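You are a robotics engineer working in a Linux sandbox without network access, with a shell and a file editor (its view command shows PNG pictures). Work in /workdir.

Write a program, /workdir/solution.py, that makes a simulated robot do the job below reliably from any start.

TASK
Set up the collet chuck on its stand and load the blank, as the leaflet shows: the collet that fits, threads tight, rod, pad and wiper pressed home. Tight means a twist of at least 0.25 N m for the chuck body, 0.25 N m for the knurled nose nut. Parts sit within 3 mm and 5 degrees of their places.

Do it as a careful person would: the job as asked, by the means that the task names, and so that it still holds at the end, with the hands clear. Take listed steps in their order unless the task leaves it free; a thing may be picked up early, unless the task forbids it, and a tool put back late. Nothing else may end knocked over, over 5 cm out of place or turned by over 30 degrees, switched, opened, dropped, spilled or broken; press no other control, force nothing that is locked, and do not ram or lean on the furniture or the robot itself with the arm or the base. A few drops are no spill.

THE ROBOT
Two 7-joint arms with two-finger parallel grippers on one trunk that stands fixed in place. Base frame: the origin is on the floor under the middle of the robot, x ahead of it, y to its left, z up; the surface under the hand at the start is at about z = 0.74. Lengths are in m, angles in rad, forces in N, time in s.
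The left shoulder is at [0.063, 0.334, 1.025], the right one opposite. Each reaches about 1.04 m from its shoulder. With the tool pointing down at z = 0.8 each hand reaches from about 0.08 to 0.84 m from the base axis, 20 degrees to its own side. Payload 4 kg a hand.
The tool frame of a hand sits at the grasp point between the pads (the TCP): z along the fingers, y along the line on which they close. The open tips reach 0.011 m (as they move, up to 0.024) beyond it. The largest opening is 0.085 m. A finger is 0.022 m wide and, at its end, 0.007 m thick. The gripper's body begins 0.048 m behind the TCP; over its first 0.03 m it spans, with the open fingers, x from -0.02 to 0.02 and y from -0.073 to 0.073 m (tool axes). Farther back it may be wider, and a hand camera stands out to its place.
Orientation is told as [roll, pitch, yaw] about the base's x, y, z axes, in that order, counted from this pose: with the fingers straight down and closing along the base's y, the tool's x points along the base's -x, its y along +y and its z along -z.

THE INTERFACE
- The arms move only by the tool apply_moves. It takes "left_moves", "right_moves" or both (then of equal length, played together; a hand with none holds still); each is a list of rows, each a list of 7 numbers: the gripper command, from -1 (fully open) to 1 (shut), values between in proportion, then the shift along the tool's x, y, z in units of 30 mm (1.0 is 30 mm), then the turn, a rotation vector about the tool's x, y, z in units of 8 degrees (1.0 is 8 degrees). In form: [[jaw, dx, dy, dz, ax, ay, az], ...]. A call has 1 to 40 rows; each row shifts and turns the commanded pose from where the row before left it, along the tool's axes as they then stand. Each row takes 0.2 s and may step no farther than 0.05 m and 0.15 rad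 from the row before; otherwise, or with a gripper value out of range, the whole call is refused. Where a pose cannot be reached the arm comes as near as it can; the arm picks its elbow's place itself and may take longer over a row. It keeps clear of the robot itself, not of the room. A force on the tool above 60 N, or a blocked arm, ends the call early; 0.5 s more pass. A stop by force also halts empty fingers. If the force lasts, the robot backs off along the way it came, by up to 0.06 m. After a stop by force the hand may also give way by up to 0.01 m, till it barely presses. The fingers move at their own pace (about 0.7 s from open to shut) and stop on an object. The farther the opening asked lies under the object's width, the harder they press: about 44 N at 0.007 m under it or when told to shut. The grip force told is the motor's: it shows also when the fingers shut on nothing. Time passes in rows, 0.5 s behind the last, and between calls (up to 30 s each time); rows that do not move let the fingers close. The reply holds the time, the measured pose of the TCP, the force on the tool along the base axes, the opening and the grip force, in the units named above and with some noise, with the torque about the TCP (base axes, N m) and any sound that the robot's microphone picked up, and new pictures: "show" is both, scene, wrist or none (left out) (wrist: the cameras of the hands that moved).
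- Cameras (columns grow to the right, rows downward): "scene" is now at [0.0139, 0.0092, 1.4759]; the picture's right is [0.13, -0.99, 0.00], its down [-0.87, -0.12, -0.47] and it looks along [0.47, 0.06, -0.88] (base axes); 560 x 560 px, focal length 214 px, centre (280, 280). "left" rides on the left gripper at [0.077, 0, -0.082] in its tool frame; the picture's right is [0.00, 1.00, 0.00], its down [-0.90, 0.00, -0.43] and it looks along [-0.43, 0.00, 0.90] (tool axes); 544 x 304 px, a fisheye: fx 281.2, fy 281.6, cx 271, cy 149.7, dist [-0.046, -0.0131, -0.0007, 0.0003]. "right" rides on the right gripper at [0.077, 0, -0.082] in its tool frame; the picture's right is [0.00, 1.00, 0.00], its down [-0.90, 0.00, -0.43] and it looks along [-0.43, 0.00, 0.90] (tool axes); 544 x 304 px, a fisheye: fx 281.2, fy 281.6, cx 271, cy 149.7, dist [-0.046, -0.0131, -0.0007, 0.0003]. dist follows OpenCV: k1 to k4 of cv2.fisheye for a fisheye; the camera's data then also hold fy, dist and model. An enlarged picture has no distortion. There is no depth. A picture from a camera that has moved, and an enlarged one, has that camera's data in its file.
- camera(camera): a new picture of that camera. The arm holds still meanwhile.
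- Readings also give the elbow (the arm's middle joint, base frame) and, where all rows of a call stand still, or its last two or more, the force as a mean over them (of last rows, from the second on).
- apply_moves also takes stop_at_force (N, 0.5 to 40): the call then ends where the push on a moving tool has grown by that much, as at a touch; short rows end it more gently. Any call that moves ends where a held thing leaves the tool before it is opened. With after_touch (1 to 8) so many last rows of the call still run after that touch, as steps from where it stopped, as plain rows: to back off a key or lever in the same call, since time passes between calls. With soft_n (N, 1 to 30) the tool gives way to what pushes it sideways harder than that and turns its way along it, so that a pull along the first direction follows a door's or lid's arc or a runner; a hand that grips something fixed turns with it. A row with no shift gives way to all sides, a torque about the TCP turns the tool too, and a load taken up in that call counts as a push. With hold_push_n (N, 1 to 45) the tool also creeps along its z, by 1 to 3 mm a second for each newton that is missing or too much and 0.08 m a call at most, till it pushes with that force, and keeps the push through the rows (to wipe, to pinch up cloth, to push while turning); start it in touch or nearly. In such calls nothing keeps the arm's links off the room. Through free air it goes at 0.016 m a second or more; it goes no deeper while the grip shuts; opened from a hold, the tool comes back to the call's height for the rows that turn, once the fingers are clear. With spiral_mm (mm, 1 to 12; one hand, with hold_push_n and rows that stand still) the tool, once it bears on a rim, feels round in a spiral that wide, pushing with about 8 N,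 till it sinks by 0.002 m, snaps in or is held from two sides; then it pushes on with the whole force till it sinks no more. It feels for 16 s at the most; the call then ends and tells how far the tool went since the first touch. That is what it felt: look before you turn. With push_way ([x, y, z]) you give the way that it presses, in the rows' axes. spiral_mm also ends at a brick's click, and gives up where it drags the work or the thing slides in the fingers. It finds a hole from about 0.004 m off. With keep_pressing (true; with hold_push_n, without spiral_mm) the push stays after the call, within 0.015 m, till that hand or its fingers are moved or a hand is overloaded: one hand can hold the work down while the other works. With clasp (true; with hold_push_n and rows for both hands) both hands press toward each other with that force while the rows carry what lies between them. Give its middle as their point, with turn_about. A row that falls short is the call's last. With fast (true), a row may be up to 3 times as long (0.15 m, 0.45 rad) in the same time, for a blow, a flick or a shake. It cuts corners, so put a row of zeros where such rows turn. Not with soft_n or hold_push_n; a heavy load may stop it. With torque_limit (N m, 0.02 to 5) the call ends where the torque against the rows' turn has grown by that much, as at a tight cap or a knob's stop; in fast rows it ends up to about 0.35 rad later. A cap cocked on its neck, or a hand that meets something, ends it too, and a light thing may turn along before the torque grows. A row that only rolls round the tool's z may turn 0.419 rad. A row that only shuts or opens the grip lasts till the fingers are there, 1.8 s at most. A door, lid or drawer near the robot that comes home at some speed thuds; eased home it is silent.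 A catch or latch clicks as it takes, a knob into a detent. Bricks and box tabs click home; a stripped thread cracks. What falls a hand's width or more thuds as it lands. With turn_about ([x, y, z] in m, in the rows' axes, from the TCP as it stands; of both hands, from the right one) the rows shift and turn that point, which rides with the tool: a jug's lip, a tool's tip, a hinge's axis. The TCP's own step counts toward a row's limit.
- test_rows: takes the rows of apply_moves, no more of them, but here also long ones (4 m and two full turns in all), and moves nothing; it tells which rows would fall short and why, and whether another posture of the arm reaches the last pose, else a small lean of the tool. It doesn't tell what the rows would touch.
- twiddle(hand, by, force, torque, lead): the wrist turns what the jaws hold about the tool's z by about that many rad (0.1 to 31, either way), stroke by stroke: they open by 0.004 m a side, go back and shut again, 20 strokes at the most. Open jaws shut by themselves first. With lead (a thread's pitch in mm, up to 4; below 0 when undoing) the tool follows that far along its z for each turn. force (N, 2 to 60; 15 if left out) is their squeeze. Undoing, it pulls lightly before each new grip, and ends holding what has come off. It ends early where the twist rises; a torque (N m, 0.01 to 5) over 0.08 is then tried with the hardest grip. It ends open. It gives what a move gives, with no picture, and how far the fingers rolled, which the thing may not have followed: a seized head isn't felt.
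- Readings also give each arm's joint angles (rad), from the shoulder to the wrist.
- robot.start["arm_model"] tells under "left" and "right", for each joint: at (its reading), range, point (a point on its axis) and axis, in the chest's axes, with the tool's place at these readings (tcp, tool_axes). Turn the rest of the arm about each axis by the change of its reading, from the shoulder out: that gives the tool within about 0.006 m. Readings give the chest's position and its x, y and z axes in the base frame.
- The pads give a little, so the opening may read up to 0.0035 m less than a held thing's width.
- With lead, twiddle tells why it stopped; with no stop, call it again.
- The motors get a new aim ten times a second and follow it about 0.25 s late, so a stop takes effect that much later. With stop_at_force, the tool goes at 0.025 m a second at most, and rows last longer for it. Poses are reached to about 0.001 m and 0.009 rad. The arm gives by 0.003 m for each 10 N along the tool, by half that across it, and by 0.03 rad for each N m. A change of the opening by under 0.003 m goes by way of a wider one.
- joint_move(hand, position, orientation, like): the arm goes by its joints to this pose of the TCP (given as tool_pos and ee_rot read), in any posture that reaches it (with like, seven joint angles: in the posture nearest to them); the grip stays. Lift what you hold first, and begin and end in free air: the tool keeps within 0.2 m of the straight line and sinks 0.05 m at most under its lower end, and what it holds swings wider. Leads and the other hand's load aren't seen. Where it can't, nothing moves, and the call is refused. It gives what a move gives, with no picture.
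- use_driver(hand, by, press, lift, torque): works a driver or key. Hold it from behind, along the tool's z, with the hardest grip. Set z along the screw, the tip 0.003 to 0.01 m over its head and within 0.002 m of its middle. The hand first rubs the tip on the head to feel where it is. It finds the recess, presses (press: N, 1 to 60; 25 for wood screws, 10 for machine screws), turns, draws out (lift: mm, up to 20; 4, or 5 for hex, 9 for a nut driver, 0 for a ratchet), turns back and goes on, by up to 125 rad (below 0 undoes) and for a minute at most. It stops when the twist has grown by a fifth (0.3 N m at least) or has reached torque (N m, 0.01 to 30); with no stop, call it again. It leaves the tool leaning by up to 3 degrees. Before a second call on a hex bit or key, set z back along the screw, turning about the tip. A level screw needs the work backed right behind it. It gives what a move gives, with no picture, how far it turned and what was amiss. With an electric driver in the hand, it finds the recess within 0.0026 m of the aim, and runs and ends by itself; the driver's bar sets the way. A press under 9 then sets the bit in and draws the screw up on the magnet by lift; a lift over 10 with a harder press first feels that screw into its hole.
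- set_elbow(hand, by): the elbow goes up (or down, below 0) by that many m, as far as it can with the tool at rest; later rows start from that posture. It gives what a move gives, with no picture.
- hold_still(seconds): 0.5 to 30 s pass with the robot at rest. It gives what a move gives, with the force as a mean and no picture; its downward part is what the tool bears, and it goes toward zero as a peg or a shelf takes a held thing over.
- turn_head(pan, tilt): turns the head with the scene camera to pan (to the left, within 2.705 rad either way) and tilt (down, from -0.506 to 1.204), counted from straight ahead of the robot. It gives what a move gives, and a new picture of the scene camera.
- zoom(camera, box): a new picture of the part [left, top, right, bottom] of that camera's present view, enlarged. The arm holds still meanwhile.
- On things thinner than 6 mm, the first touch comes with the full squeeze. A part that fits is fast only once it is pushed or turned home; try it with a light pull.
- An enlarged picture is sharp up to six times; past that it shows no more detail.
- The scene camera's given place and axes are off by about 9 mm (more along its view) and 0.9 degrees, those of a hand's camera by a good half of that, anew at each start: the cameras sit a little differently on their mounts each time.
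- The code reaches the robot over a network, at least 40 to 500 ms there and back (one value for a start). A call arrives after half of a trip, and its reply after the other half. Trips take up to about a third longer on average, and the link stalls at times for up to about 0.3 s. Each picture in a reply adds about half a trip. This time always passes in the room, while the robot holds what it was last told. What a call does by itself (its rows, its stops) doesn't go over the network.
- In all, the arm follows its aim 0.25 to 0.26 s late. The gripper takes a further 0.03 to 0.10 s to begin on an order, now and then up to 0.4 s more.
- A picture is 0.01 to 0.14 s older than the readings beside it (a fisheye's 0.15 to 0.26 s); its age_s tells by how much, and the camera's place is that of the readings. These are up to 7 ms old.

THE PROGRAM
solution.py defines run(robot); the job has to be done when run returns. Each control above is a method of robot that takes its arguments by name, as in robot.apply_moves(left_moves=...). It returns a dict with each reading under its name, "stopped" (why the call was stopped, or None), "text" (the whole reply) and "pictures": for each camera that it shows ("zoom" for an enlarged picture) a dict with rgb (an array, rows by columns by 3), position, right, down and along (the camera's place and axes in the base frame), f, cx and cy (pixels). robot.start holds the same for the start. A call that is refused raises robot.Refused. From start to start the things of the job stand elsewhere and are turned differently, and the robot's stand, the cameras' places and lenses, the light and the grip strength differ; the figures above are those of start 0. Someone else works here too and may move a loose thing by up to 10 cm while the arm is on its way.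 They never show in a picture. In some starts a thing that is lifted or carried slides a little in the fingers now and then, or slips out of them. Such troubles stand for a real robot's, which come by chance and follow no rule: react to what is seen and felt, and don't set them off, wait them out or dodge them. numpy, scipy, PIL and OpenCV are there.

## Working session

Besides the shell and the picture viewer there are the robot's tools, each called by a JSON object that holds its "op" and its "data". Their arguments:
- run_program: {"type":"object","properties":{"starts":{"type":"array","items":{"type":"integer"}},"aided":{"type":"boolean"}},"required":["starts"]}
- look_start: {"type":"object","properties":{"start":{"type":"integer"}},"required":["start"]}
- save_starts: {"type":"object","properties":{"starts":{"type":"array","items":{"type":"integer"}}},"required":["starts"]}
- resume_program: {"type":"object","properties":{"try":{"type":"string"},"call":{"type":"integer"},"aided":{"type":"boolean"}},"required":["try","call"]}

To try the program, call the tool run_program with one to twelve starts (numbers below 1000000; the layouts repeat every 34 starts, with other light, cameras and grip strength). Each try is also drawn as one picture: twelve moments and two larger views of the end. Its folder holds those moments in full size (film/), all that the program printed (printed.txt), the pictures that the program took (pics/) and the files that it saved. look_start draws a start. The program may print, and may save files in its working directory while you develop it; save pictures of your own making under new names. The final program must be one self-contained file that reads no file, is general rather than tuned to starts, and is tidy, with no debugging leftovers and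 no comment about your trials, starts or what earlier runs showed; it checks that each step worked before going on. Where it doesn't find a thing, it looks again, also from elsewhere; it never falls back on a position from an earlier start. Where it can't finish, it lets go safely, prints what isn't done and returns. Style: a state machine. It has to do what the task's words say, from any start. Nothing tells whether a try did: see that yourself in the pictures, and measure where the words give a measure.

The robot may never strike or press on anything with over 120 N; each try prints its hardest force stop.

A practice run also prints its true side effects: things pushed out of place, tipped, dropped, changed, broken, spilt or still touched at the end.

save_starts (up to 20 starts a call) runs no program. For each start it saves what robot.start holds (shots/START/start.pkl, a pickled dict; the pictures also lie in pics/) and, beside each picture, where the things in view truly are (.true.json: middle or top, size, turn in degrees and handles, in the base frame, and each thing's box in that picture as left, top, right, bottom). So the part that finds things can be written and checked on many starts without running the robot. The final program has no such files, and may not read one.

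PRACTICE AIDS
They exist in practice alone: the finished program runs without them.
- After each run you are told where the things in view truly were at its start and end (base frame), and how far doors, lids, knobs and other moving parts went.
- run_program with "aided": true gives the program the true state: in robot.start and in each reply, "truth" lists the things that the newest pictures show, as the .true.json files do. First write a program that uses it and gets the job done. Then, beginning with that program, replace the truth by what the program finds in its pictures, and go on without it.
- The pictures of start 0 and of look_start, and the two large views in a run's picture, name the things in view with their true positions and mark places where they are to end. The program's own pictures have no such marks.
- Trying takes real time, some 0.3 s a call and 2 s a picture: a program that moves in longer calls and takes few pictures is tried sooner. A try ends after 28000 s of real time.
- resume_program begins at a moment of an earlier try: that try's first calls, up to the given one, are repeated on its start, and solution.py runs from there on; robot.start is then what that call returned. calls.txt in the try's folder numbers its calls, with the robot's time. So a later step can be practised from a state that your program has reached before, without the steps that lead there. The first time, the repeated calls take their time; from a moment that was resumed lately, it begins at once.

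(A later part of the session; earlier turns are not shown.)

{"op": "run_program", "data": {"starts": [114,115,116,117,118,119,120,121,122,123,124,125]}}

```text
start 114: the program ran to its end; ended at 875 s after 331 calls; force stops 0; side effects: none; picture: runs/034_start114/film.png
truly, at the start (base frame, m): blue spacer ring middle [0.654, 0.234, 0.745], turned 76.0 degrees; red band collet middle [0.558, -0.269, 0.761], turned -132.0 degrees; slim sleeve blank middle [0.67, -0.335, 0.775], turned -129.0 degrees; bronze thrust ring middle [0.72, 0.371, 0.744], turned -135.0 degrees; stop rod middle [0.526, 0.04, 0.762], turned -98.0 degrees; brass stop pad middle [0.522, 0.098, 0.747], turned 135.0 degrees; chuck body middle [0.801, 0.304, 0.771], turned -160.0 degrees; knurled nose nut middle [0.644, -0.111, 0.758], turned 20.0 degrees; orange wiper ring middle [0.442, -0.022, 0.747], turned 60.0 degrees; stop rod holder middle [0.56, 0.18, 0.749], turned -90.0 degrees; green band collet middle [0.56, -0.16, 0.761], turned -90.0 degrees; chuck leaflet middle [0.839, -0.006, 0.873], turned -82.0 degrees
truly, at the end (base frame, m): blue spacer ring middle [0.595, 0.01, 0.785], turned 54.0 degrees; red band collet middle [0.595, 0.01, 0.848], turned -106.0 degrees; slim sleeve blank middle [0.595, 0.01, 0.871], turned -96.0 degrees; bronze thrust ring middle [0.595, 0.01, 0.868], turned -170.0 degrees; stop rod middle [0.595, 0.01, 0.81], turned -98.0 degrees; brass stop pad middle [0.595, 0.01, 0.829], turned 130.0 degrees; chuck body middle [0.595, 0.01, 0.821], turned 163.0 degrees; knurled nose nut middle [0.595, 0.01, 0.861], turned 12.0 degrees; orange wiper ring middle [0.595, 0.01, 0.881], turned -152.0 degrees
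ALIGN: stopped in row 21 (right hand): the held thing left the tool; the commanded pose is now the measured one
The chuck is set up and the blank is loaded.

start 115: the program ran to its end; ended at 869 s after 362 calls; force stops 0; side effects: none; picture: runs/034_start115/film.png
truly, at the start (base frame, m): blue spacer ring middle [0.755, 0.239, 0.745], turned -165.0 degrees; red band collet middle [0.547, -0.023, 0.761], turned -177.0 degrees; slim sleeve blank middle [0.603, -0.132, 0.775], turned -65.0 degrees; bronze thrust ring middle [0.498, 0.304, 0.744], turned -164.0 degrees; stop rod middle [0.627, 0.421, 0.762], turned 115.0 degrees; brass stop pad middle [0.727, -0.03, 0.747], turned 172.0 degrees; chuck body middle [0.724, 0.128, 0.771], turned 166.0 degrees; knurled nose nut middle [0.725, -0.319, 0.758], turned 34.0 degrees; orange wiper ring middle [0.598, -0.357, 0.747], turned 30.0 degrees; green band collet middle [0.61, -0.21, 0.761], turned -90.0 degrees; stop rod holder middle [0.61, 0.13, 0.749], turned -90.0 degrees
truly, at the end (base frame, m): blue spacer ring middle [0.645, -0.041, 0.785], turned 170.0 degrees; red band collet middle [0.645, -0.04, 0.848], turned 174.0 degrees; slim sleeve blank middle [0.645, -0.039, 0.871], turned -60.0 degrees; bronze thrust ring middle [0.644, -0.039, 0.868], turned 152.0 degrees; stop rod middle [0.645, -0.04, 0.81], turned 73.0 degrees; chuck body middle [0.645, -0.04, 0.821], turned 142.0 degrees; knurled nose nut middle [0.645, -0.04, 0.861], turned 41.0 degrees; orange wiper ring middle [0.645, -0.04, 0.881], turned 59.0 degrees
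The chuck is set up and the blank is loaded.

start 116: the program ran to its end; ended at 835 s after 392 calls; force stops 0; side effects: none; picture: runs/034_start116/film.png
truly, at the start (base frame, m): blue spacer ring middle [0.747, 0.272, 0.745], turned 15.0 degrees; red band collet middle [0.421, -0.136, 0.761], turned -155.0 degrees; slim sleeve blank middle [0.542, -0.163, 0.775], turned 90.0 degrees; bronze thrust ring middle [0.541, 0.367, 0.744], turned -170.0 degrees; stop rod middle [0.683, 0.167, 0.762], turned 143.0 degrees; brass stop pad middle [0.47, 0.261, 0.747], turned -67.0 degrees; chuck body middle [0.67, -0.001, 0.771], turned 150.0 degrees; knurled nose nut middle [0.477, -0.305, 0.758], turned 128.0 degrees; orange wiper ring middle [0.647, -0.306, 0.747], turned -18.0 degrees; stop rod holder middle [0.56, 0.08, 0.749], turned -90.0 degrees; green band collet middle [0.56, -0.26, 0.761], turned -90.0 degrees
truly, at the end (base frame, m): blue spacer ring middle [0.595, -0.09, 0.785], turned -18.0 degrees; red band collet middle [0.594, -0.09, 0.848], turned -140.0 degrees; slim sleeve blank middle [0.594, -0.09, 0.871], turned 100.0 degrees; bronze thrust ring middle [0.594, -0.09, 0.868], turned 141.0 degrees; stop rod middle [0.595, -0.09, 0.81], turned 120.0 degrees; brass stop pad middle [0.595, -0.09, 0.829], turned -99.0 degrees; chuck body middle [0.595, -0.09, 0.821], turned 132.0 degrees; knurled nose nut middle [0.595, -0.09, 0.861], turned 133.0 degrees; orange wiper ring middle [0.595, -0.09, 0.881], turned 4.0 degrees; tee-handle hex key middle [0.59, 0.815, 0.795], turned 0.0 degrees; key holder middle [0.59, 0.815, 0.762], turned -90.0 degrees
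ALIGN: stopped in row 10 (left hand): the held thing left the tool; the commanded pose is now the measured one
ALIGN: stopped in row 13 (right hand): the held thing left the tool; the commanded pose is now the measured one
The chuck is set up and the blank is loaded.

start 117: the program ran to its end; ended at 832 s after 356 calls; force stops 0; side effects: none; picture: runs/034_start117/film.png
truly, at the start (base frame, m): blue spacer ring middle [0.662, 0.333, 0.745], turned -166.0 degrees; red band collet middle [0.411, -0.044, 0.761], turned -20.0 degrees; slim sleeve blank middle [0.517, 0.046, 0.775], turned 134.0 degrees; bronze thrust ring middle [0.594, 0.196, 0.744], turned 137.0 degrees; stop rod middle [0.682, 0.089, 0.762], turned -83.0 degrees; brass stop pad middle [0.472, 0.094, 0.747], turned 150.0 degrees; chuck body middle [0.387, 0.29, 0.771], turned -99.0 degrees; knurled nose nut middle [0.673, -0.001, 0.758], turned 175.0 degrees; orange wiper ring middle [0.595, -0.185, 0.747], turned 174.0 degrees; green band collet middle [0.56, -0.06, 0.761], turned -90.0 degrees; stop rod holder middle [0.56, 0.28, 0.749], turned -90.0 degrees; chuck leaflet middle [0.869, 0.086, 0.873], turned -87.0 degrees
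truly, at the end (base frame, m): blue spacer ring middle [0.595, 0.111, 0.785], turned 172.0 degrees; red band collet middle [0.594, 0.11, 0.848], turned 3.0 degrees; slim sleeve blank middle [0.595, 0.11, 0.871], turned 147.0 degrees; bronze thrust ring middle [0.594, 0.109, 0.868], turned 129.0 degrees; brass stop pad middle [0.595, 0.11, 0.829], turned 159.0 degrees; chuck body middle [0.595, 0.11, 0.821], turned -122.0 degrees; knurled nose nut middle [0.595, 0.11, 0.861], turned 176.0 degrees; orange wiper ring middle [0.595, 0.11, 0.881], turned -128.0 degrees
ALIGN: stopped in row 14 (left hand): the held thing left the tool; the commanded pose is now the measured one
PICK: the knurled nose nut is not where it was
The chuck is set up and the blank is loaded.

start 118: the program ran to its end; ended at 830 s after 353 calls; force stops 0; side effects: none; picture: runs/034_start118/film.png
truly, at the start (base frame, m): blue spacer ring middle [0.658, 0.481, 0.745], turned 35.0 degrees; red band collet middle [0.728, -0.171, 0.761], turned 50.0 degrees; slim sleeve blank middle [0.821, -0.19, 0.775], turned -55.0 degrees; bronze thrust ring middle [0.43, 0.281, 0.744], turned -44.0 degrees; stop rod middle [0.529, 0.246, 0.762], turned -159.0 degrees; brass stop pad middle [0.729, 0.302, 0.747], turned -109.0 degrees; chuck body middle [0.579, 0.175, 0.771], turned 64.0 degrees; knurled nose nut middle [0.686, 0.003, 0.758], turned -12.0 degrees; orange wiper ring middle [0.478, -0.046, 0.747], turned 120.0 degrees; stop rod holder middle [0.61, 0.28, 0.749], turned -90.0 degrees; green band collet middle [0.61, -0.06, 0.761], turned -90.0 degrees
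truly, at the end (base frame, m): blue spacer ring middle [0.645, 0.11, 0.785], turned 0.0 degrees; red band collet middle [0.645, 0.11, 0.848], turned 100.0 degrees; slim sleeve blank middle [0.645, 0.11, 0.871], turned -4.0 degrees; bronze thrust ring middle [0.645, 0.11, 0.868], turned -56.0 degrees; stop rod middle [0.645, 0.11, 0.81], turned -169.0 degrees; brass stop pad middle [0.645, 0.11, 0.829], turned -128.0 degrees; chuck body middle [0.645, 0.11, 0.821], turned 52.0 degrees; knurled nose nut middle [0.645, 0.11, 0.861], turned -22.0 degrees; orange wiper ring middle [0.645, 0.11, 0.881], turned 141.0 degrees
The chuck is set up and the blank is loaded.

start 119: the program ran to its end; ended at 728 s after 335 calls; force stops 0; side effects: none; picture: runs/034_start119/film.png
truly, at the start (base frame, m): blue spacer ring middle [0.443, -0.004, 0.745], turned -67.0 degrees; red band collet middle [0.58, -0.041, 0.761], turned 34.0 degrees; slim sleeve blank middle [0.638, -0.126, 0.775], turned 62.0 degrees; bronze thrust ring middle [0.561, 0.488, 0.744], turned 168.0 degrees; stop rod middle [0.725, 0.18, 0.762], turned -142.0 degrees; brass stop pad middle [0.638, 0.17, 0.747], turned 85.0 degrees; chuck body middle [0.619, 0.373, 0.771], turned 53.0 degrees; knurled nose nut middle [0.561, -0.214, 0.758], turned -21.0 degrees; orange wiper ring middle [0.707, -0.21, 0.747], turned -15.0 degrees; stop rod holder middle [0.56, 0.23, 0.749], turned -90.0 degrees; green band collet middle [0.56, -0.11, 0.761], turned -90.0 degrees
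truly, at the end (base frame, m): blue spacer ring middle [0.596, 0.06, 0.785], turned -52.0 degrees; red band collet middle [0.595, 0.061, 0.848], turned 41.0 degrees; slim sleeve blank middle [0.595, 0.061, 0.871], turned 79.0 degrees; bronze thrust ring middle [0.595, 0.061, 0.868], turned 124.0 degrees; stop rod middle [0.595, 0.06, 0.81], turned -156.0 degrees; brass stop pad middle [0.595, 0.06, 0.829], turned 74.0 degrees; chuck body middle [0.595, 0.06, 0.821], turned 13.0 degrees; knurled nose nut middle [0.595, 0.06, 0.861], turned -16.0 degrees; orange wiper ring middle [0.595, 0.06, 0.881], turned 11.0 degrees
ALIGN: stopped in row 22 (left hand): the held thing left the tool; the commanded pose is now the measured one
The chuck is set up and the blank is loaded.

start 120: the program ran to its end; ended at 940 s after 357 calls; force stops 0; side effects: none; picture: runs/034_start120/film.png
truly, at the start (base frame, m): blue spacer ring middle [0.696, 0.003, 0.745], turned 168.0 degrees; red band collet middle [0.577, -0.345, 0.761], turned 138.0 degrees; slim sleeve blank middle [0.488, -0.348, 0.775], turned -22.0 degrees; bronze thrust ring middle [0.724, 0.224, 0.744], turned 145.0 degrees; stop rod middle [0.478, -0.192, 0.762], turned -174.0 degrees; brass stop pad middle [0.605, 0.215, 0.747], turned -83.0 degrees; chuck body middle [0.469, 0.349, 0.771], turned 84.0 degrees; knurled nose nut middle [0.643, -0.2, 0.758], turned 115.0 degrees; orange wiper ring middle [0.678, -0.09, 0.747], turned -115.0 degrees; stop rod holder middle [0.56, 0.08, 0.749], turned -90.0 degrees; green band collet middle [0.56, -0.26, 0.761], turned -90.0 degrees
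truly, at the end (base frame, m): blue spacer ring middle [0.595, -0.09, 0.785], turned 156.0 degrees; red band collet middle [0.595, -0.09, 0.848], turned 165.0 degrees; slim sleeve blank middle [0.594, -0.09, 0.871], turned 4.0 degrees; bronze thrust ring middle [0.595, -0.09, 0.868], turned 90.0 degrees; stop rod middle [0.595, -0.09, 0.81], turned -168.0 degrees; brass stop pad middle [0.595, -0.09, 0.829], turned -110.0 degrees; chuck body middle [0.595, -0.09, 0.821], turned 35.0 degrees; knurled nose nut middle [0.595, -0.09, 0.861], turned 104.0 degrees; orange wiper ring middle [0.595, -0.09, 0.881], turned -112.0 degrees; tee-handle hex key middle [0.59, 0.815, 0.795], turned 0.0 degrees; key holder middle [0.59, 0.815, 0.762], turned -90.0 degrees
The chuck is set up and the blank is loaded.

start 121: the program ran to its end; ended at 756 s after 351 calls; force stops 0; side effects: none; picture: runs/034_start121/film.png
truly, at the start (base frame, m): blue spacer ring middle [0.684, 0.052, 0.745], turned -120.0 degrees; red band collet middle [0.698, -0.028, 0.761], turned 9.0 degrees; slim sleeve blank middle [0.745, -0.346, 0.775], turned -57.0 degrees; bronze thrust ring middle [0.644, 0.251, 0.744], turned 158.0 degrees; stop rod middle [0.536, -0.041, 0.762], turned 164.0 degrees; brass stop pad middle [0.607, 0.112, 0.747], turned -48.0 degrees; chuck body middle [0.619, 0.432, 0.771], turned 173.0 degrees; knurled nose nut middle [0.639, -0.15, 0.758], turned 121.0 degrees; orange wiper ring middle [0.539, -0.229, 0.747], turned 32.0 degrees; stop rod holder middle [0.56, 0.18, 0.749], turned -90.0 degrees; green band collet middle [0.56, -0.16, 0.761], turned -90.0 degrees; chuck leaflet middle [0.853, 0.006, 0.873], turned -94.0 degrees
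truly, at the end (base frame, m): blue spacer ring middle [0.595, 0.011, 0.785], turned -126.0 degrees; red band collet middle [0.595, 0.01, 0.848], turned 20.0 degrees; slim sleeve blank middle [0.595, 0.01, 0.871], turned -24.0 degrees; bronze thrust ring middle [0.595, 0.009, 0.868], turned 139.0 degrees; stop rod middle [0.595, 0.01, 0.81], turned 165.0 degrees; brass stop pad middle [0.595, 0.01, 0.829], turned -55.0 degrees; chuck body middle [0.595, 0.01, 0.821], turned 127.0 degrees; knurled nose nut middle [0.595, 0.01, 0.861], turned 116.0 degrees; orange wiper ring middle [0.595, 0.01, 0.881], turned 52.0 degrees
The chuck is set up and the blank is loaded.

start 122: the program ran to its end; ended at 979 s after 367 calls; force stops 0; side effects: none; picture: runs/034_start122/film.png
truly, at the start (base frame, m): blue spacer ring middle [0.65, 0.157, 0.745], turned 179.0 degrees; red band collet middle [0.668, -0.359, 0.761], turned 50.0 degrees; slim sleeve blank middle [0.715, -0.141, 0.775], turned 38.0 degrees; bronze thrust ring middle [0.472, 0.166, 0.744], turned -38.0 degrees; stop rod middle [0.633, 0.249, 0.762], turned -154.0 degrees; brass stop pad middle [0.506, 0.083, 0.747], turned -7.0 degrees; chuck body middle [0.505, 0.021, 0.771], turned 13.0 degrees; knurled nose nut middle [0.648, -0.068, 0.758], turned 124.0 degrees; orange wiper ring middle [0.483, -0.148, 0.747], turned -73.0 degrees; stop rod holder middle [0.56, 0.18, 0.749], turned -90.0 degrees; green band collet middle [0.56, -0.16, 0.761], turned -90.0 degrees
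truly, at the end (base frame, m): blue spacer ring middle [0.596, 0.01, 0.785], turned 165.0 degrees; red band collet middle [0.595, 0.011, 0.848], turned 85.0 degrees; slim sleeve blank middle [0.595, 0.011, 0.871], turned 54.0 degrees; bronze thrust ring middle [0.595, 0.011, 0.868], turned -56.0 degrees; stop rod middle [0.595, 0.01, 0.81], turned 1.0 degrees; brass stop pad middle [0.595, 0.01, 0.829], turned -9.0 degrees; chuck body middle [0.595, 0.01, 0.821], turned 7.0 degrees; knurled nose nut middle [0.595, 0.01, 0.861], turned 119.0 degrees; orange wiper ring middle [0.595, 0.01, 0.881], turned -68.0 degrees
ALIGN: stopped in row 18 (left hand): the held thing left the tool; the commanded pose is now the measured one
The chuck is set up and the blank is loaded.

start 123: the program ran to its end; ended at 978 s after 379 calls; force stops 0; side effects: none; picture: runs/034_start123/film.png
truly, at the start (base frame, m): blue spacer ring middle [0.516, 0.509, 0.745], turned -99.0 degrees; red band collet middle [0.468, -0.183, 0.761], turned 172.0 degrees; slim sleeve blank middle [0.792, -0.168, 0.775], turned -115.0 degrees; bronze thrust ring middle [0.69, 0.317, 0.744], turned 25.0 degrees; stop rod middle [0.653, -0.004, 0.762], turned -65.0 degrees; brass stop pad middle [0.603, 0.421, 0.747], turned -138.0 degrees; chuck body middle [0.695, 0.149, 0.771], turned 101.0 degrees; knurled nose nut middle [0.638, -0.123, 0.758], turned -76.0 degrees; orange wiper ring middle [0.678, -0.237, 0.747], turned -35.0 degrees; green band collet middle [0.56, -0.06, 0.761], turned -90.0 degrees; stop rod holder middle [0.56, 0.28, 0.749], turned -90.0 degrees; chuck leaflet middle [0.858, 0.106, 0.873], turned -92.0 degrees
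truly, at the end (base frame, m): blue spacer ring middle [0.596, 0.11, 0.785], turned -143.0 degrees; red band collet middle [0.595, 0.11, 0.848], turned -151.0 degrees; slim sleeve blank middle [0.595, 0.11, 0.871], turned -66.0 degrees; bronze thrust ring middle [0.594, 0.11, 0.868], turned 6.0 degrees; stop rod middle [0.595, 0.11, 0.81], turned -57.0 degrees; brass stop pad middle [0.595, 0.11, 0.829], turned -169.0 degrees; chuck body middle [0.595, 0.11, 0.821], turned 89.0 degrees; knurled nose nut middle [0.595, 0.11, 0.861], turned -71.0 degrees; orange wiper ring middle [0.595, 0.11, 0.881], turned 16.0 degrees
PICK: the red band collet is not where it was
The chuck is set up and the blank is loaded.

start 124: the program ran to its end; ended at 972 s after 375 calls; force stops 0; side effects: none; picture: runs/034_start124/film.png
truly, at the start (base frame, m): blue spacer ring middle [0.474, 0.176, 0.745], turned -109.0 degrees; red band collet middle [0.69, 0.19, 0.761], turned -3.0 degrees; slim sleeve blank middle [0.671, -0.051, 0.775], turned 72.0 degrees; bronze thrust ring middle [0.611, 0.201, 0.744], turned -162.0 degrees; stop rod middle [0.525, 0.416, 0.762], turned 167.0 degrees; brass stop pad middle [0.726, 0.134, 0.747], turned -74.0 degrees; chuck body middle [0.604, 0.548, 0.771], turned 100.0 degrees; knurled nose nut middle [0.678, -0.154, 0.758], turned -70.0 degrees; orange wiper ring middle [0.752, -0.008, 0.747], turned 62.0 degrees; stop rod holder middle [0.61, 0.28, 0.749], turned -90.0 degrees; green band collet middle [0.61, -0.06, 0.761], turned -90.0 degrees
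truly, at the end (base frame, m): blue spacer ring middle [0.646, 0.11, 0.785], turned -109.0 degrees; red band collet middle [0.645, 0.11, 0.848], turned -12.0 degrees; slim sleeve blank middle [0.645, 0.11, 0.871], turned 85.0 degrees; bronze thrust ring middle [0.646, 0.11, 0.868], turned -170.0 degrees; stop rod middle [0.645, 0.11, 0.81], turned 136.0 degrees; brass stop pad middle [0.645, 0.11, 0.829], turned -78.0 degrees; chuck body middle [0.645, 0.11, 0.821], turned 48.0 degrees; knurled nose nut middle [0.645, 0.11, 0.861], turned -54.0 degrees; orange wiper ring middle [0.645, 0.11, 0.881], turned 68.0 degrees
The chuck is set up and the blank is loaded.

start 125: the program ran to its end; ended at 797 s after 366 calls; force stops 0; side effects: none; picture: runs/034_start125/film.png
truly, at the start (base frame, m): blue spacer ring middle [0.707, 0.212, 0.745], turned -87.0 degrees; red band collet middle [0.69, -0.183, 0.761], turned 2.0 degrees; slim sleeve blank middle [0.561, -0.145, 0.775], turned -147.0 degrees; bronze thrust ring middle [0.676, 0.328, 0.744], turned 173.0 degrees; stop rod middle [0.773, 0.459, 0.762], turned -157.0 degrees; brass stop pad middle [0.533, 0.114, 0.747], turned -50.0 degrees; chuck body middle [0.516, 0.455, 0.771], turned 66.0 degrees; knurled nose nut middle [0.616, 0.021, 0.758], turned 102.0 degrees; orange wiper ring middle [0.466, -0.002, 0.747], turned -7.0 degrees; stop rod holder middle [0.61, 0.28, 0.749], turned -90.0 degrees; green band collet middle [0.61, -0.06, 0.761], turned -90.0 degrees
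truly, at the end (base frame, m): blue spacer ring middle [0.645, 0.11, 0.785], turned -97.0 degrees; red band collet middle [0.645, 0.111, 0.848], turned 38.0 degrees; slim sleeve blank middle [0.645, 0.111, 0.871], turned -123.0 degrees; bronze thrust ring middle [0.646, 0.111, 0.868], turned 157.0 degrees; stop rod middle [0.645, 0.11, 0.81], turned 166.0 degrees; brass stop pad middle [0.645, 0.11, 0.829], turned -66.0 degrees; chuck body middle [0.645, 0.11, 0.821], turned 22.0 degrees; knurled nose nut middle [0.645, 0.11, 0.861], turned 92.0 degrees; orange wiper ring middle [0.645, 0.11, 0.881], turned 12.0 degrees
PICK: the brass stop pad is not where it was
The chuck is set up and the blank is loaded.
```

```bash
cd /workdir && cmp solution.py dev/solution_034.py && echo same && wc -l solution.py && python3 -m py_compile solution.py && ls runs | tail -15 && for d in runs/034_*; do echo "== $d"; tail -n 12 $d/printed.txt; done
```

```text
same
1713 solution.py
033_start85
033_start86
033_start87
034_start114
034_start115
034_start116
034_start117
034_start118
034_start119
034_start120
034_start121
034_start122
034_start123
034_start124
034_start125
== runs/034_start114
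ALIGN: stopped in row 21 (right hand): the held thing left the tool; the commanded pose is now the measured one
The chuck is set up and the blank is loaded.
== runs/034_start115
The chuck is set up and the blank is loaded.
== runs/034_start116
ALIGN: stopped in row 10 (left hand): the held thing left the tool; the commanded pose is now the measured one
ALIGN: stopped in row 13 (right hand): the held thing left the tool; the commanded pose is now the measured one
The chuck is set up and the blank is loaded.
== runs/034_start117
ALIGN: stopped in row 14 (left hand): the held thing left the tool; the commanded pose is now the measured one
PICK: the knurled nose nut is not where it was
The chuck is set up and the blank is loaded.
== runs/034_start118
The chuck is set up and the blank is loaded.
== runs/034_start119
ALIGN: stopped in row 22 (left hand): the held thing left the tool; the commanded pose is now the measured one
The chuck is set up and the blank is loaded.
== runs/034_start120
The chuck is set up and the blank is loaded.
== runs/034_start121
The chuck is set up and the blank is loaded.
== runs/034_start122
ALIGN: stopped in row 18 (left hand): the held thing left the tool; the commanded pose is now the measured one
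The chuck is set up and the blank is loaded.
== runs/034_start123
PICK: the red band collet is not where it was
The chuck is set up and the blank is loaded.
== runs/034_start124
The chuck is set up and the blank is loaded.
== runs/034_start125
PICK: the brass stop pad is not where it was
The chuck is set up and the blank is loaded.
```

View /workdir/runs/034_start115/film.png

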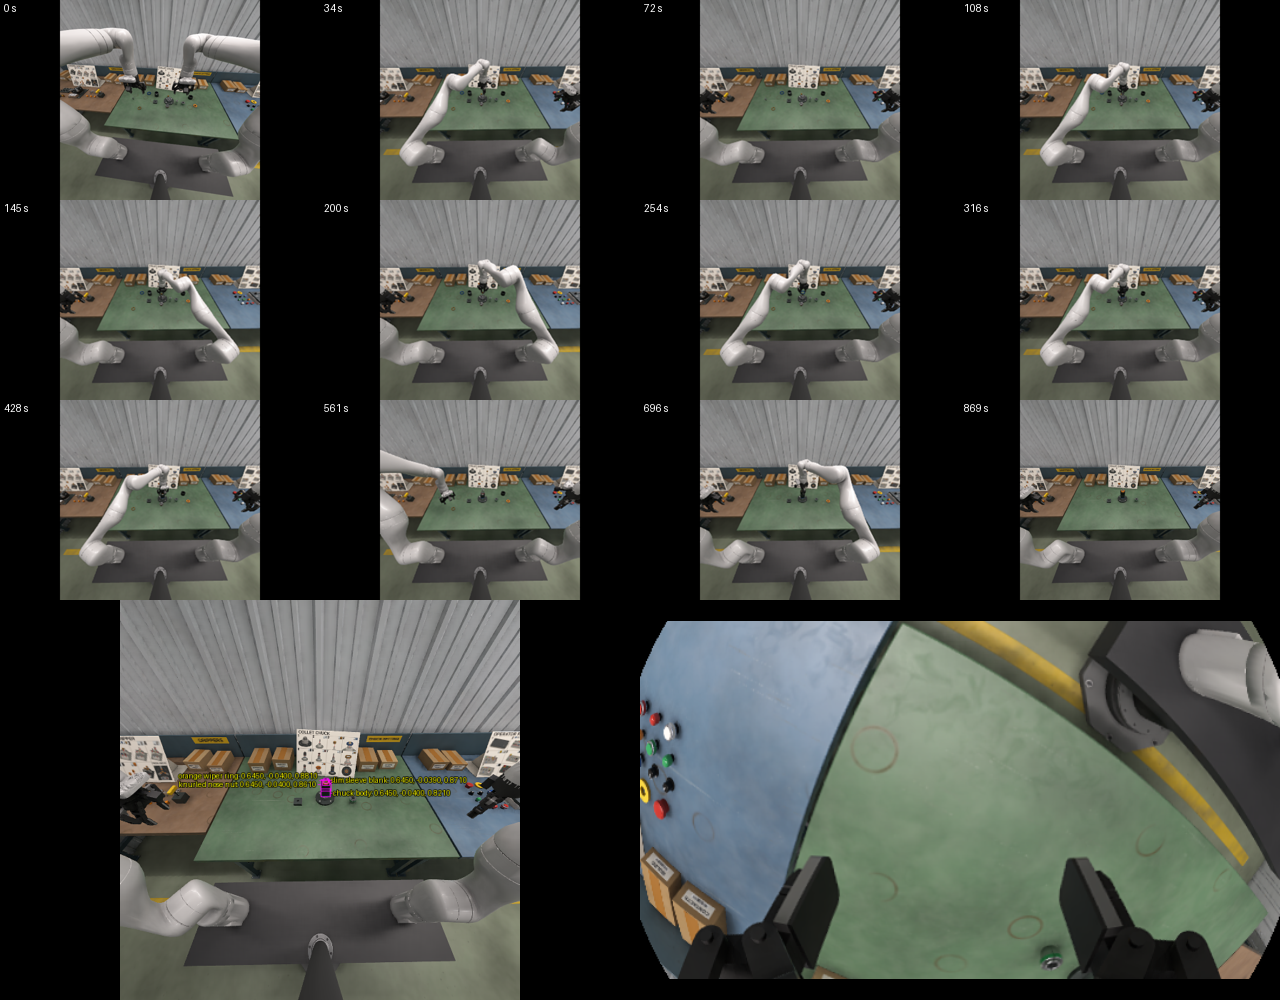

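```bash
cd /workdir && cat dev/raw.py | head -40; ls runs/034_start115 runs/034_start115/pics | head -30; ls runs/034_start115/pics/*.png | wc -l; grep -n "" runs/034_start115/calls.txt | cut -c1-170 | sed -n 1,130p
```

```text
exec(open('/workdir/dev/common.py').read())
import glob,os
cols,S=int(sys.argv[1]),int(sys.argv[2]); ims=[]
for a in sys.argv[3:]:
    r,c=a.split(':'); rg=[[int(x) for x in (p.split('-')*2)[:2]] for p in c.split(',')]
    zs=[int(l.split()[0]) for l in open(f'/workdir/runs/{r}/calls.txt') if l.strip().endswith('zoom')]
    fs=sorted(glob.glob(f'/workdir/runs/{r}/pics/*zoom*.png'),key=lambda f:int(os.path.basename(f).split('_')[0]))
    print(len(zs),len(fs))
    for n,f in zip(zs,fs):
        if any(lo<=n<=hi for lo,hi in rg):
            im=cv2.imread(f)[...,::-1].copy(); cv2.putText(im,f"{n}",(2,42),0,1.6,(255,0,255),3); ims.append(im)
tile(ims,cols,S)
runs/034_start115:
calls.txt
film
film.png
pics
printed.txt
solution.py

runs/034_start115/pics:
000_left.json
000_left.png
000_right.json
000_right.png
000_scene.json
000_scene.png
004_scene.json
004_scene.png
005_zoom.json
005_zoom.png
006_zoom.json
006_zoom.png
007_zoom.json
007_zoom.png
008_zoom.json
008_zoom.png
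009_zoom.json
009_zoom.png
010_zoom.json
010_zoom.png
011_zoom.json
94
1:1 2.9 s joint_move
2:2 6.3 s joint_move
3:3 7.7 s turn_head
4:4 8.2 s zoom
5:5 8.6 s zoom
6:6 9.0 s zoom
7:7 9.4 s zoom
8:8 9.8 s zoom
9:9 10.1 s zoom
10:10 10.5 s zoom
11:11 10.9 s zoom
12:12 26.6 s apply_moves
13:13 26.8 s zoom
14:14 30.1 s apply_moves
15:15 30.3 s zoom
16:16 34.5 s apply_moves
17:17 34.7 s zoom
18:18 38.8 s apply_moves
19:19 39.1 s zoom
20:20 46.2 s apply_moves
21:21 51.8 s apply_moves
22:22 52.0 s zoom
23:23 55.2 s apply_moves
24:24 55.5 s zoom
25:25 59.7 s apply_moves
26:26 59.9 s zoom
27:27 64.1 s apply_moves
28:28 64.3 s zoom
29:29 71.6 s apply_moves
30:30 75.8 s apply_moves
31:31 76.0 s zoom
32:32 80.2 s apply_moves
33:33 80.4 s zoom
34:34 82.3 s apply_moves
35:35 82.6 s zoom
36:36 84.0 s apply_moves
37:37 85.4 s apply_moves
38:38 86.8 s apply_moves
39:39 87.1 s zoom
40:40 96.7 s apply_moves
41:41 99.4 s apply_moves
42:42 99.6 s zoom
43:43 100.4 s zoom
44:44 102.2 s apply_moves
45:45 103.4 s apply_moves
46:46 104.5 s apply_moves
47:47 105.7 s apply_moves
48:48 106.8 s apply_moves
49:49 108.0 s apply_moves
50:50 109.1 s apply_moves
51:51 110.6 s apply_moves
52:52 111.9 s apply_moves
53:53 113.5 s apply_moves
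54:54 114.7 s apply_moves
55:55 116.4 s apply_moves
56:56 118.0 s apply_moves
57:57 118.3 s zoom
58:58 126.2 s apply_moves
59:59 132.4 s apply_moves
60:60 132.7 s zoom
61:61 137.2 s apply_moves
62:62 137.5 s zoom
63:63 139.4 s apply_moves
64:64 139.6 s zoom
65:65 141.3 s apply_moves
66:66 142.6 s apply_moves
67:67 143.7 s apply_moves
68:68 144.9 s apply_moves
69:69 146.0 s apply_moves
70:70 147.2 s apply_moves
71:71 148.5 s apply_moves
72:72 149.9 s apply_moves
73:73 150.2 s zoom
74:74 165.1 s apply_moves
75:75 166.9 s apply_moves
76:76 168.3 s apply_moves
77:77 170.1 s apply_moves
78:78 174.4 s apply_moves
79:79 174.7 s zoom
80:80 179.6 s apply_moves
81:81 179.8 s zoom
82:82 181.7 s apply_moves
83:83 182.0 s zoom
84:84 183.5 s apply_moves
85:85 184.7 s apply_moves
86:86 185.8 s apply_moves
87:87 186.9 s apply_moves
88:88 188.1 s apply_moves
89:89 189.3 s apply_moves
90:90 190.5 s apply_moves
91:91 191.9 s apply_moves
92:92 193.2 s apply_moves
93:93 193.4 s zoom
94:94 200.1 s apply_moves
95:95 200.3 s zoom
96:96 201.1 s zoom
97:97 202.8 s apply_moves
98:98 203.9 s apply_moves
99:99 205.1 s apply_moves
100:100 206.3 s apply_moves
101:101 207.5 s apply_moves
102:102 208.6 s apply_moves
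103:103 209.8 s apply_moves
104:104 211.1 s apply_moves
105:105 212.4 s apply_moves
106:106 212.6 s zoom
107:107 214.6 s apply_moves
108:108 216.0 s apply_moves
109:109 217.6 s apply_moves
110:110 219.3 s apply_moves
111:111 220.9 s apply_moves
112:112 221.3 s zoom
113:113 228.4 s apply_moves
114:114 234.1 s apply_moves
115:115 234.3 s zoom
116:116 238.4 s apply_moves
117:117 238.6 s zoom
118:118 240.5 s apply_moves
119:119 240.8 s zoom
120:120 242.4 s apply_moves
121:121 244.3 s apply_moves
122:122 245.6 s apply_moves
123:123 245.9 s zoom
124:124 254.1 s apply_moves
125:125 254.3 s zoom
126:126 255.1 s zoom
127:127 256.8 s apply_moves
128:128 258.0 s apply_moves
129:129 259.1 s apply_moves
130:130 260.5 s apply_moves
```

```bash
cd /workdir && python3 dev/raw.py 8 200 034_start115:55-100; ls -la pics/m1.png
```

```text
90 90
-rw-r--r-- 1 agent agent 519793 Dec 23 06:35 pics/m1.png
```

```bash
cd /workdir && python3 dev/raw.py 6 220 034_start115:55-126; ls -la pics/m1.png
```

```text
90 90
-rw-r--r-- 1 agent agent 1092509 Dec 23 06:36 pics/m1.png
```

View /workdir/pics/m1.png

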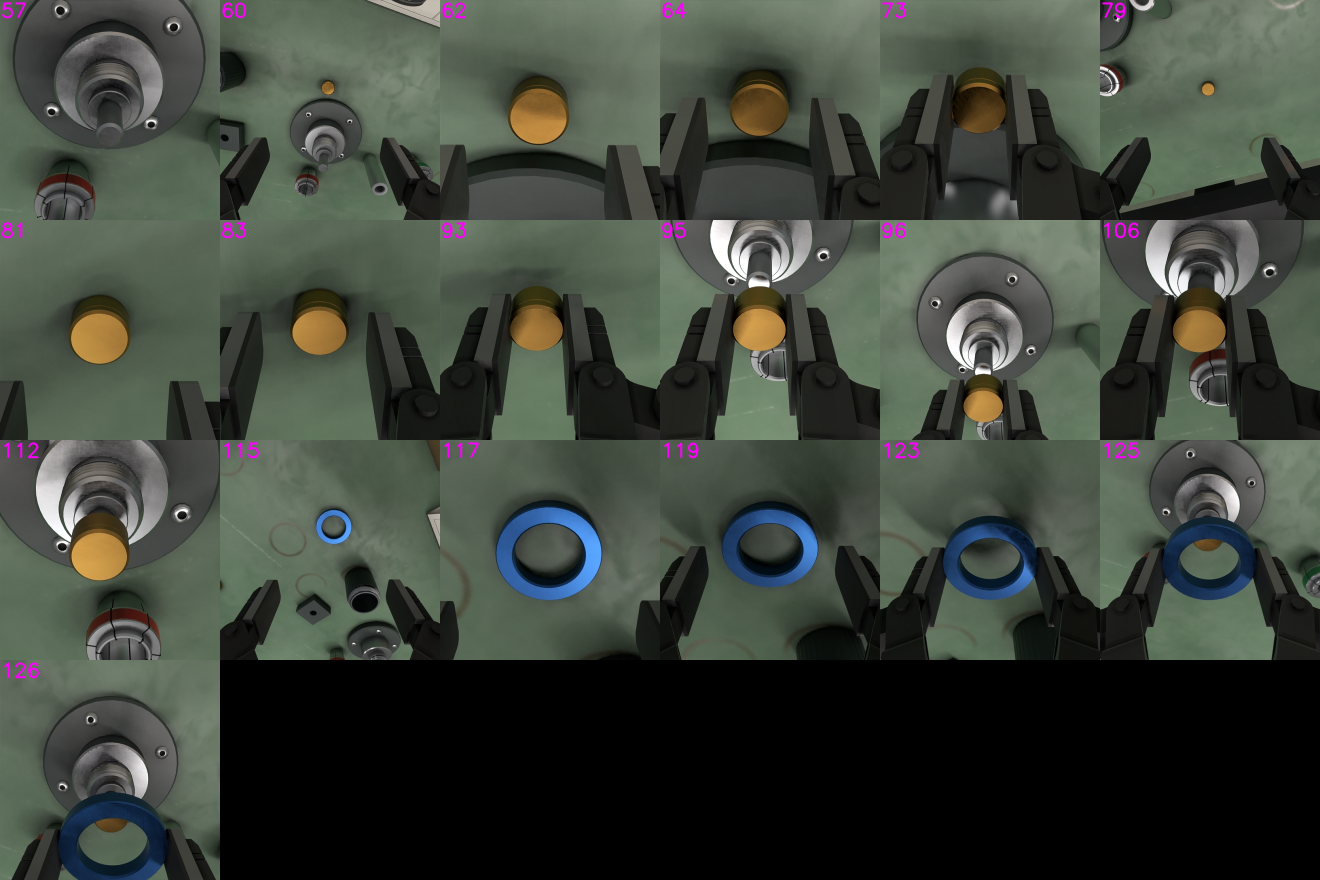

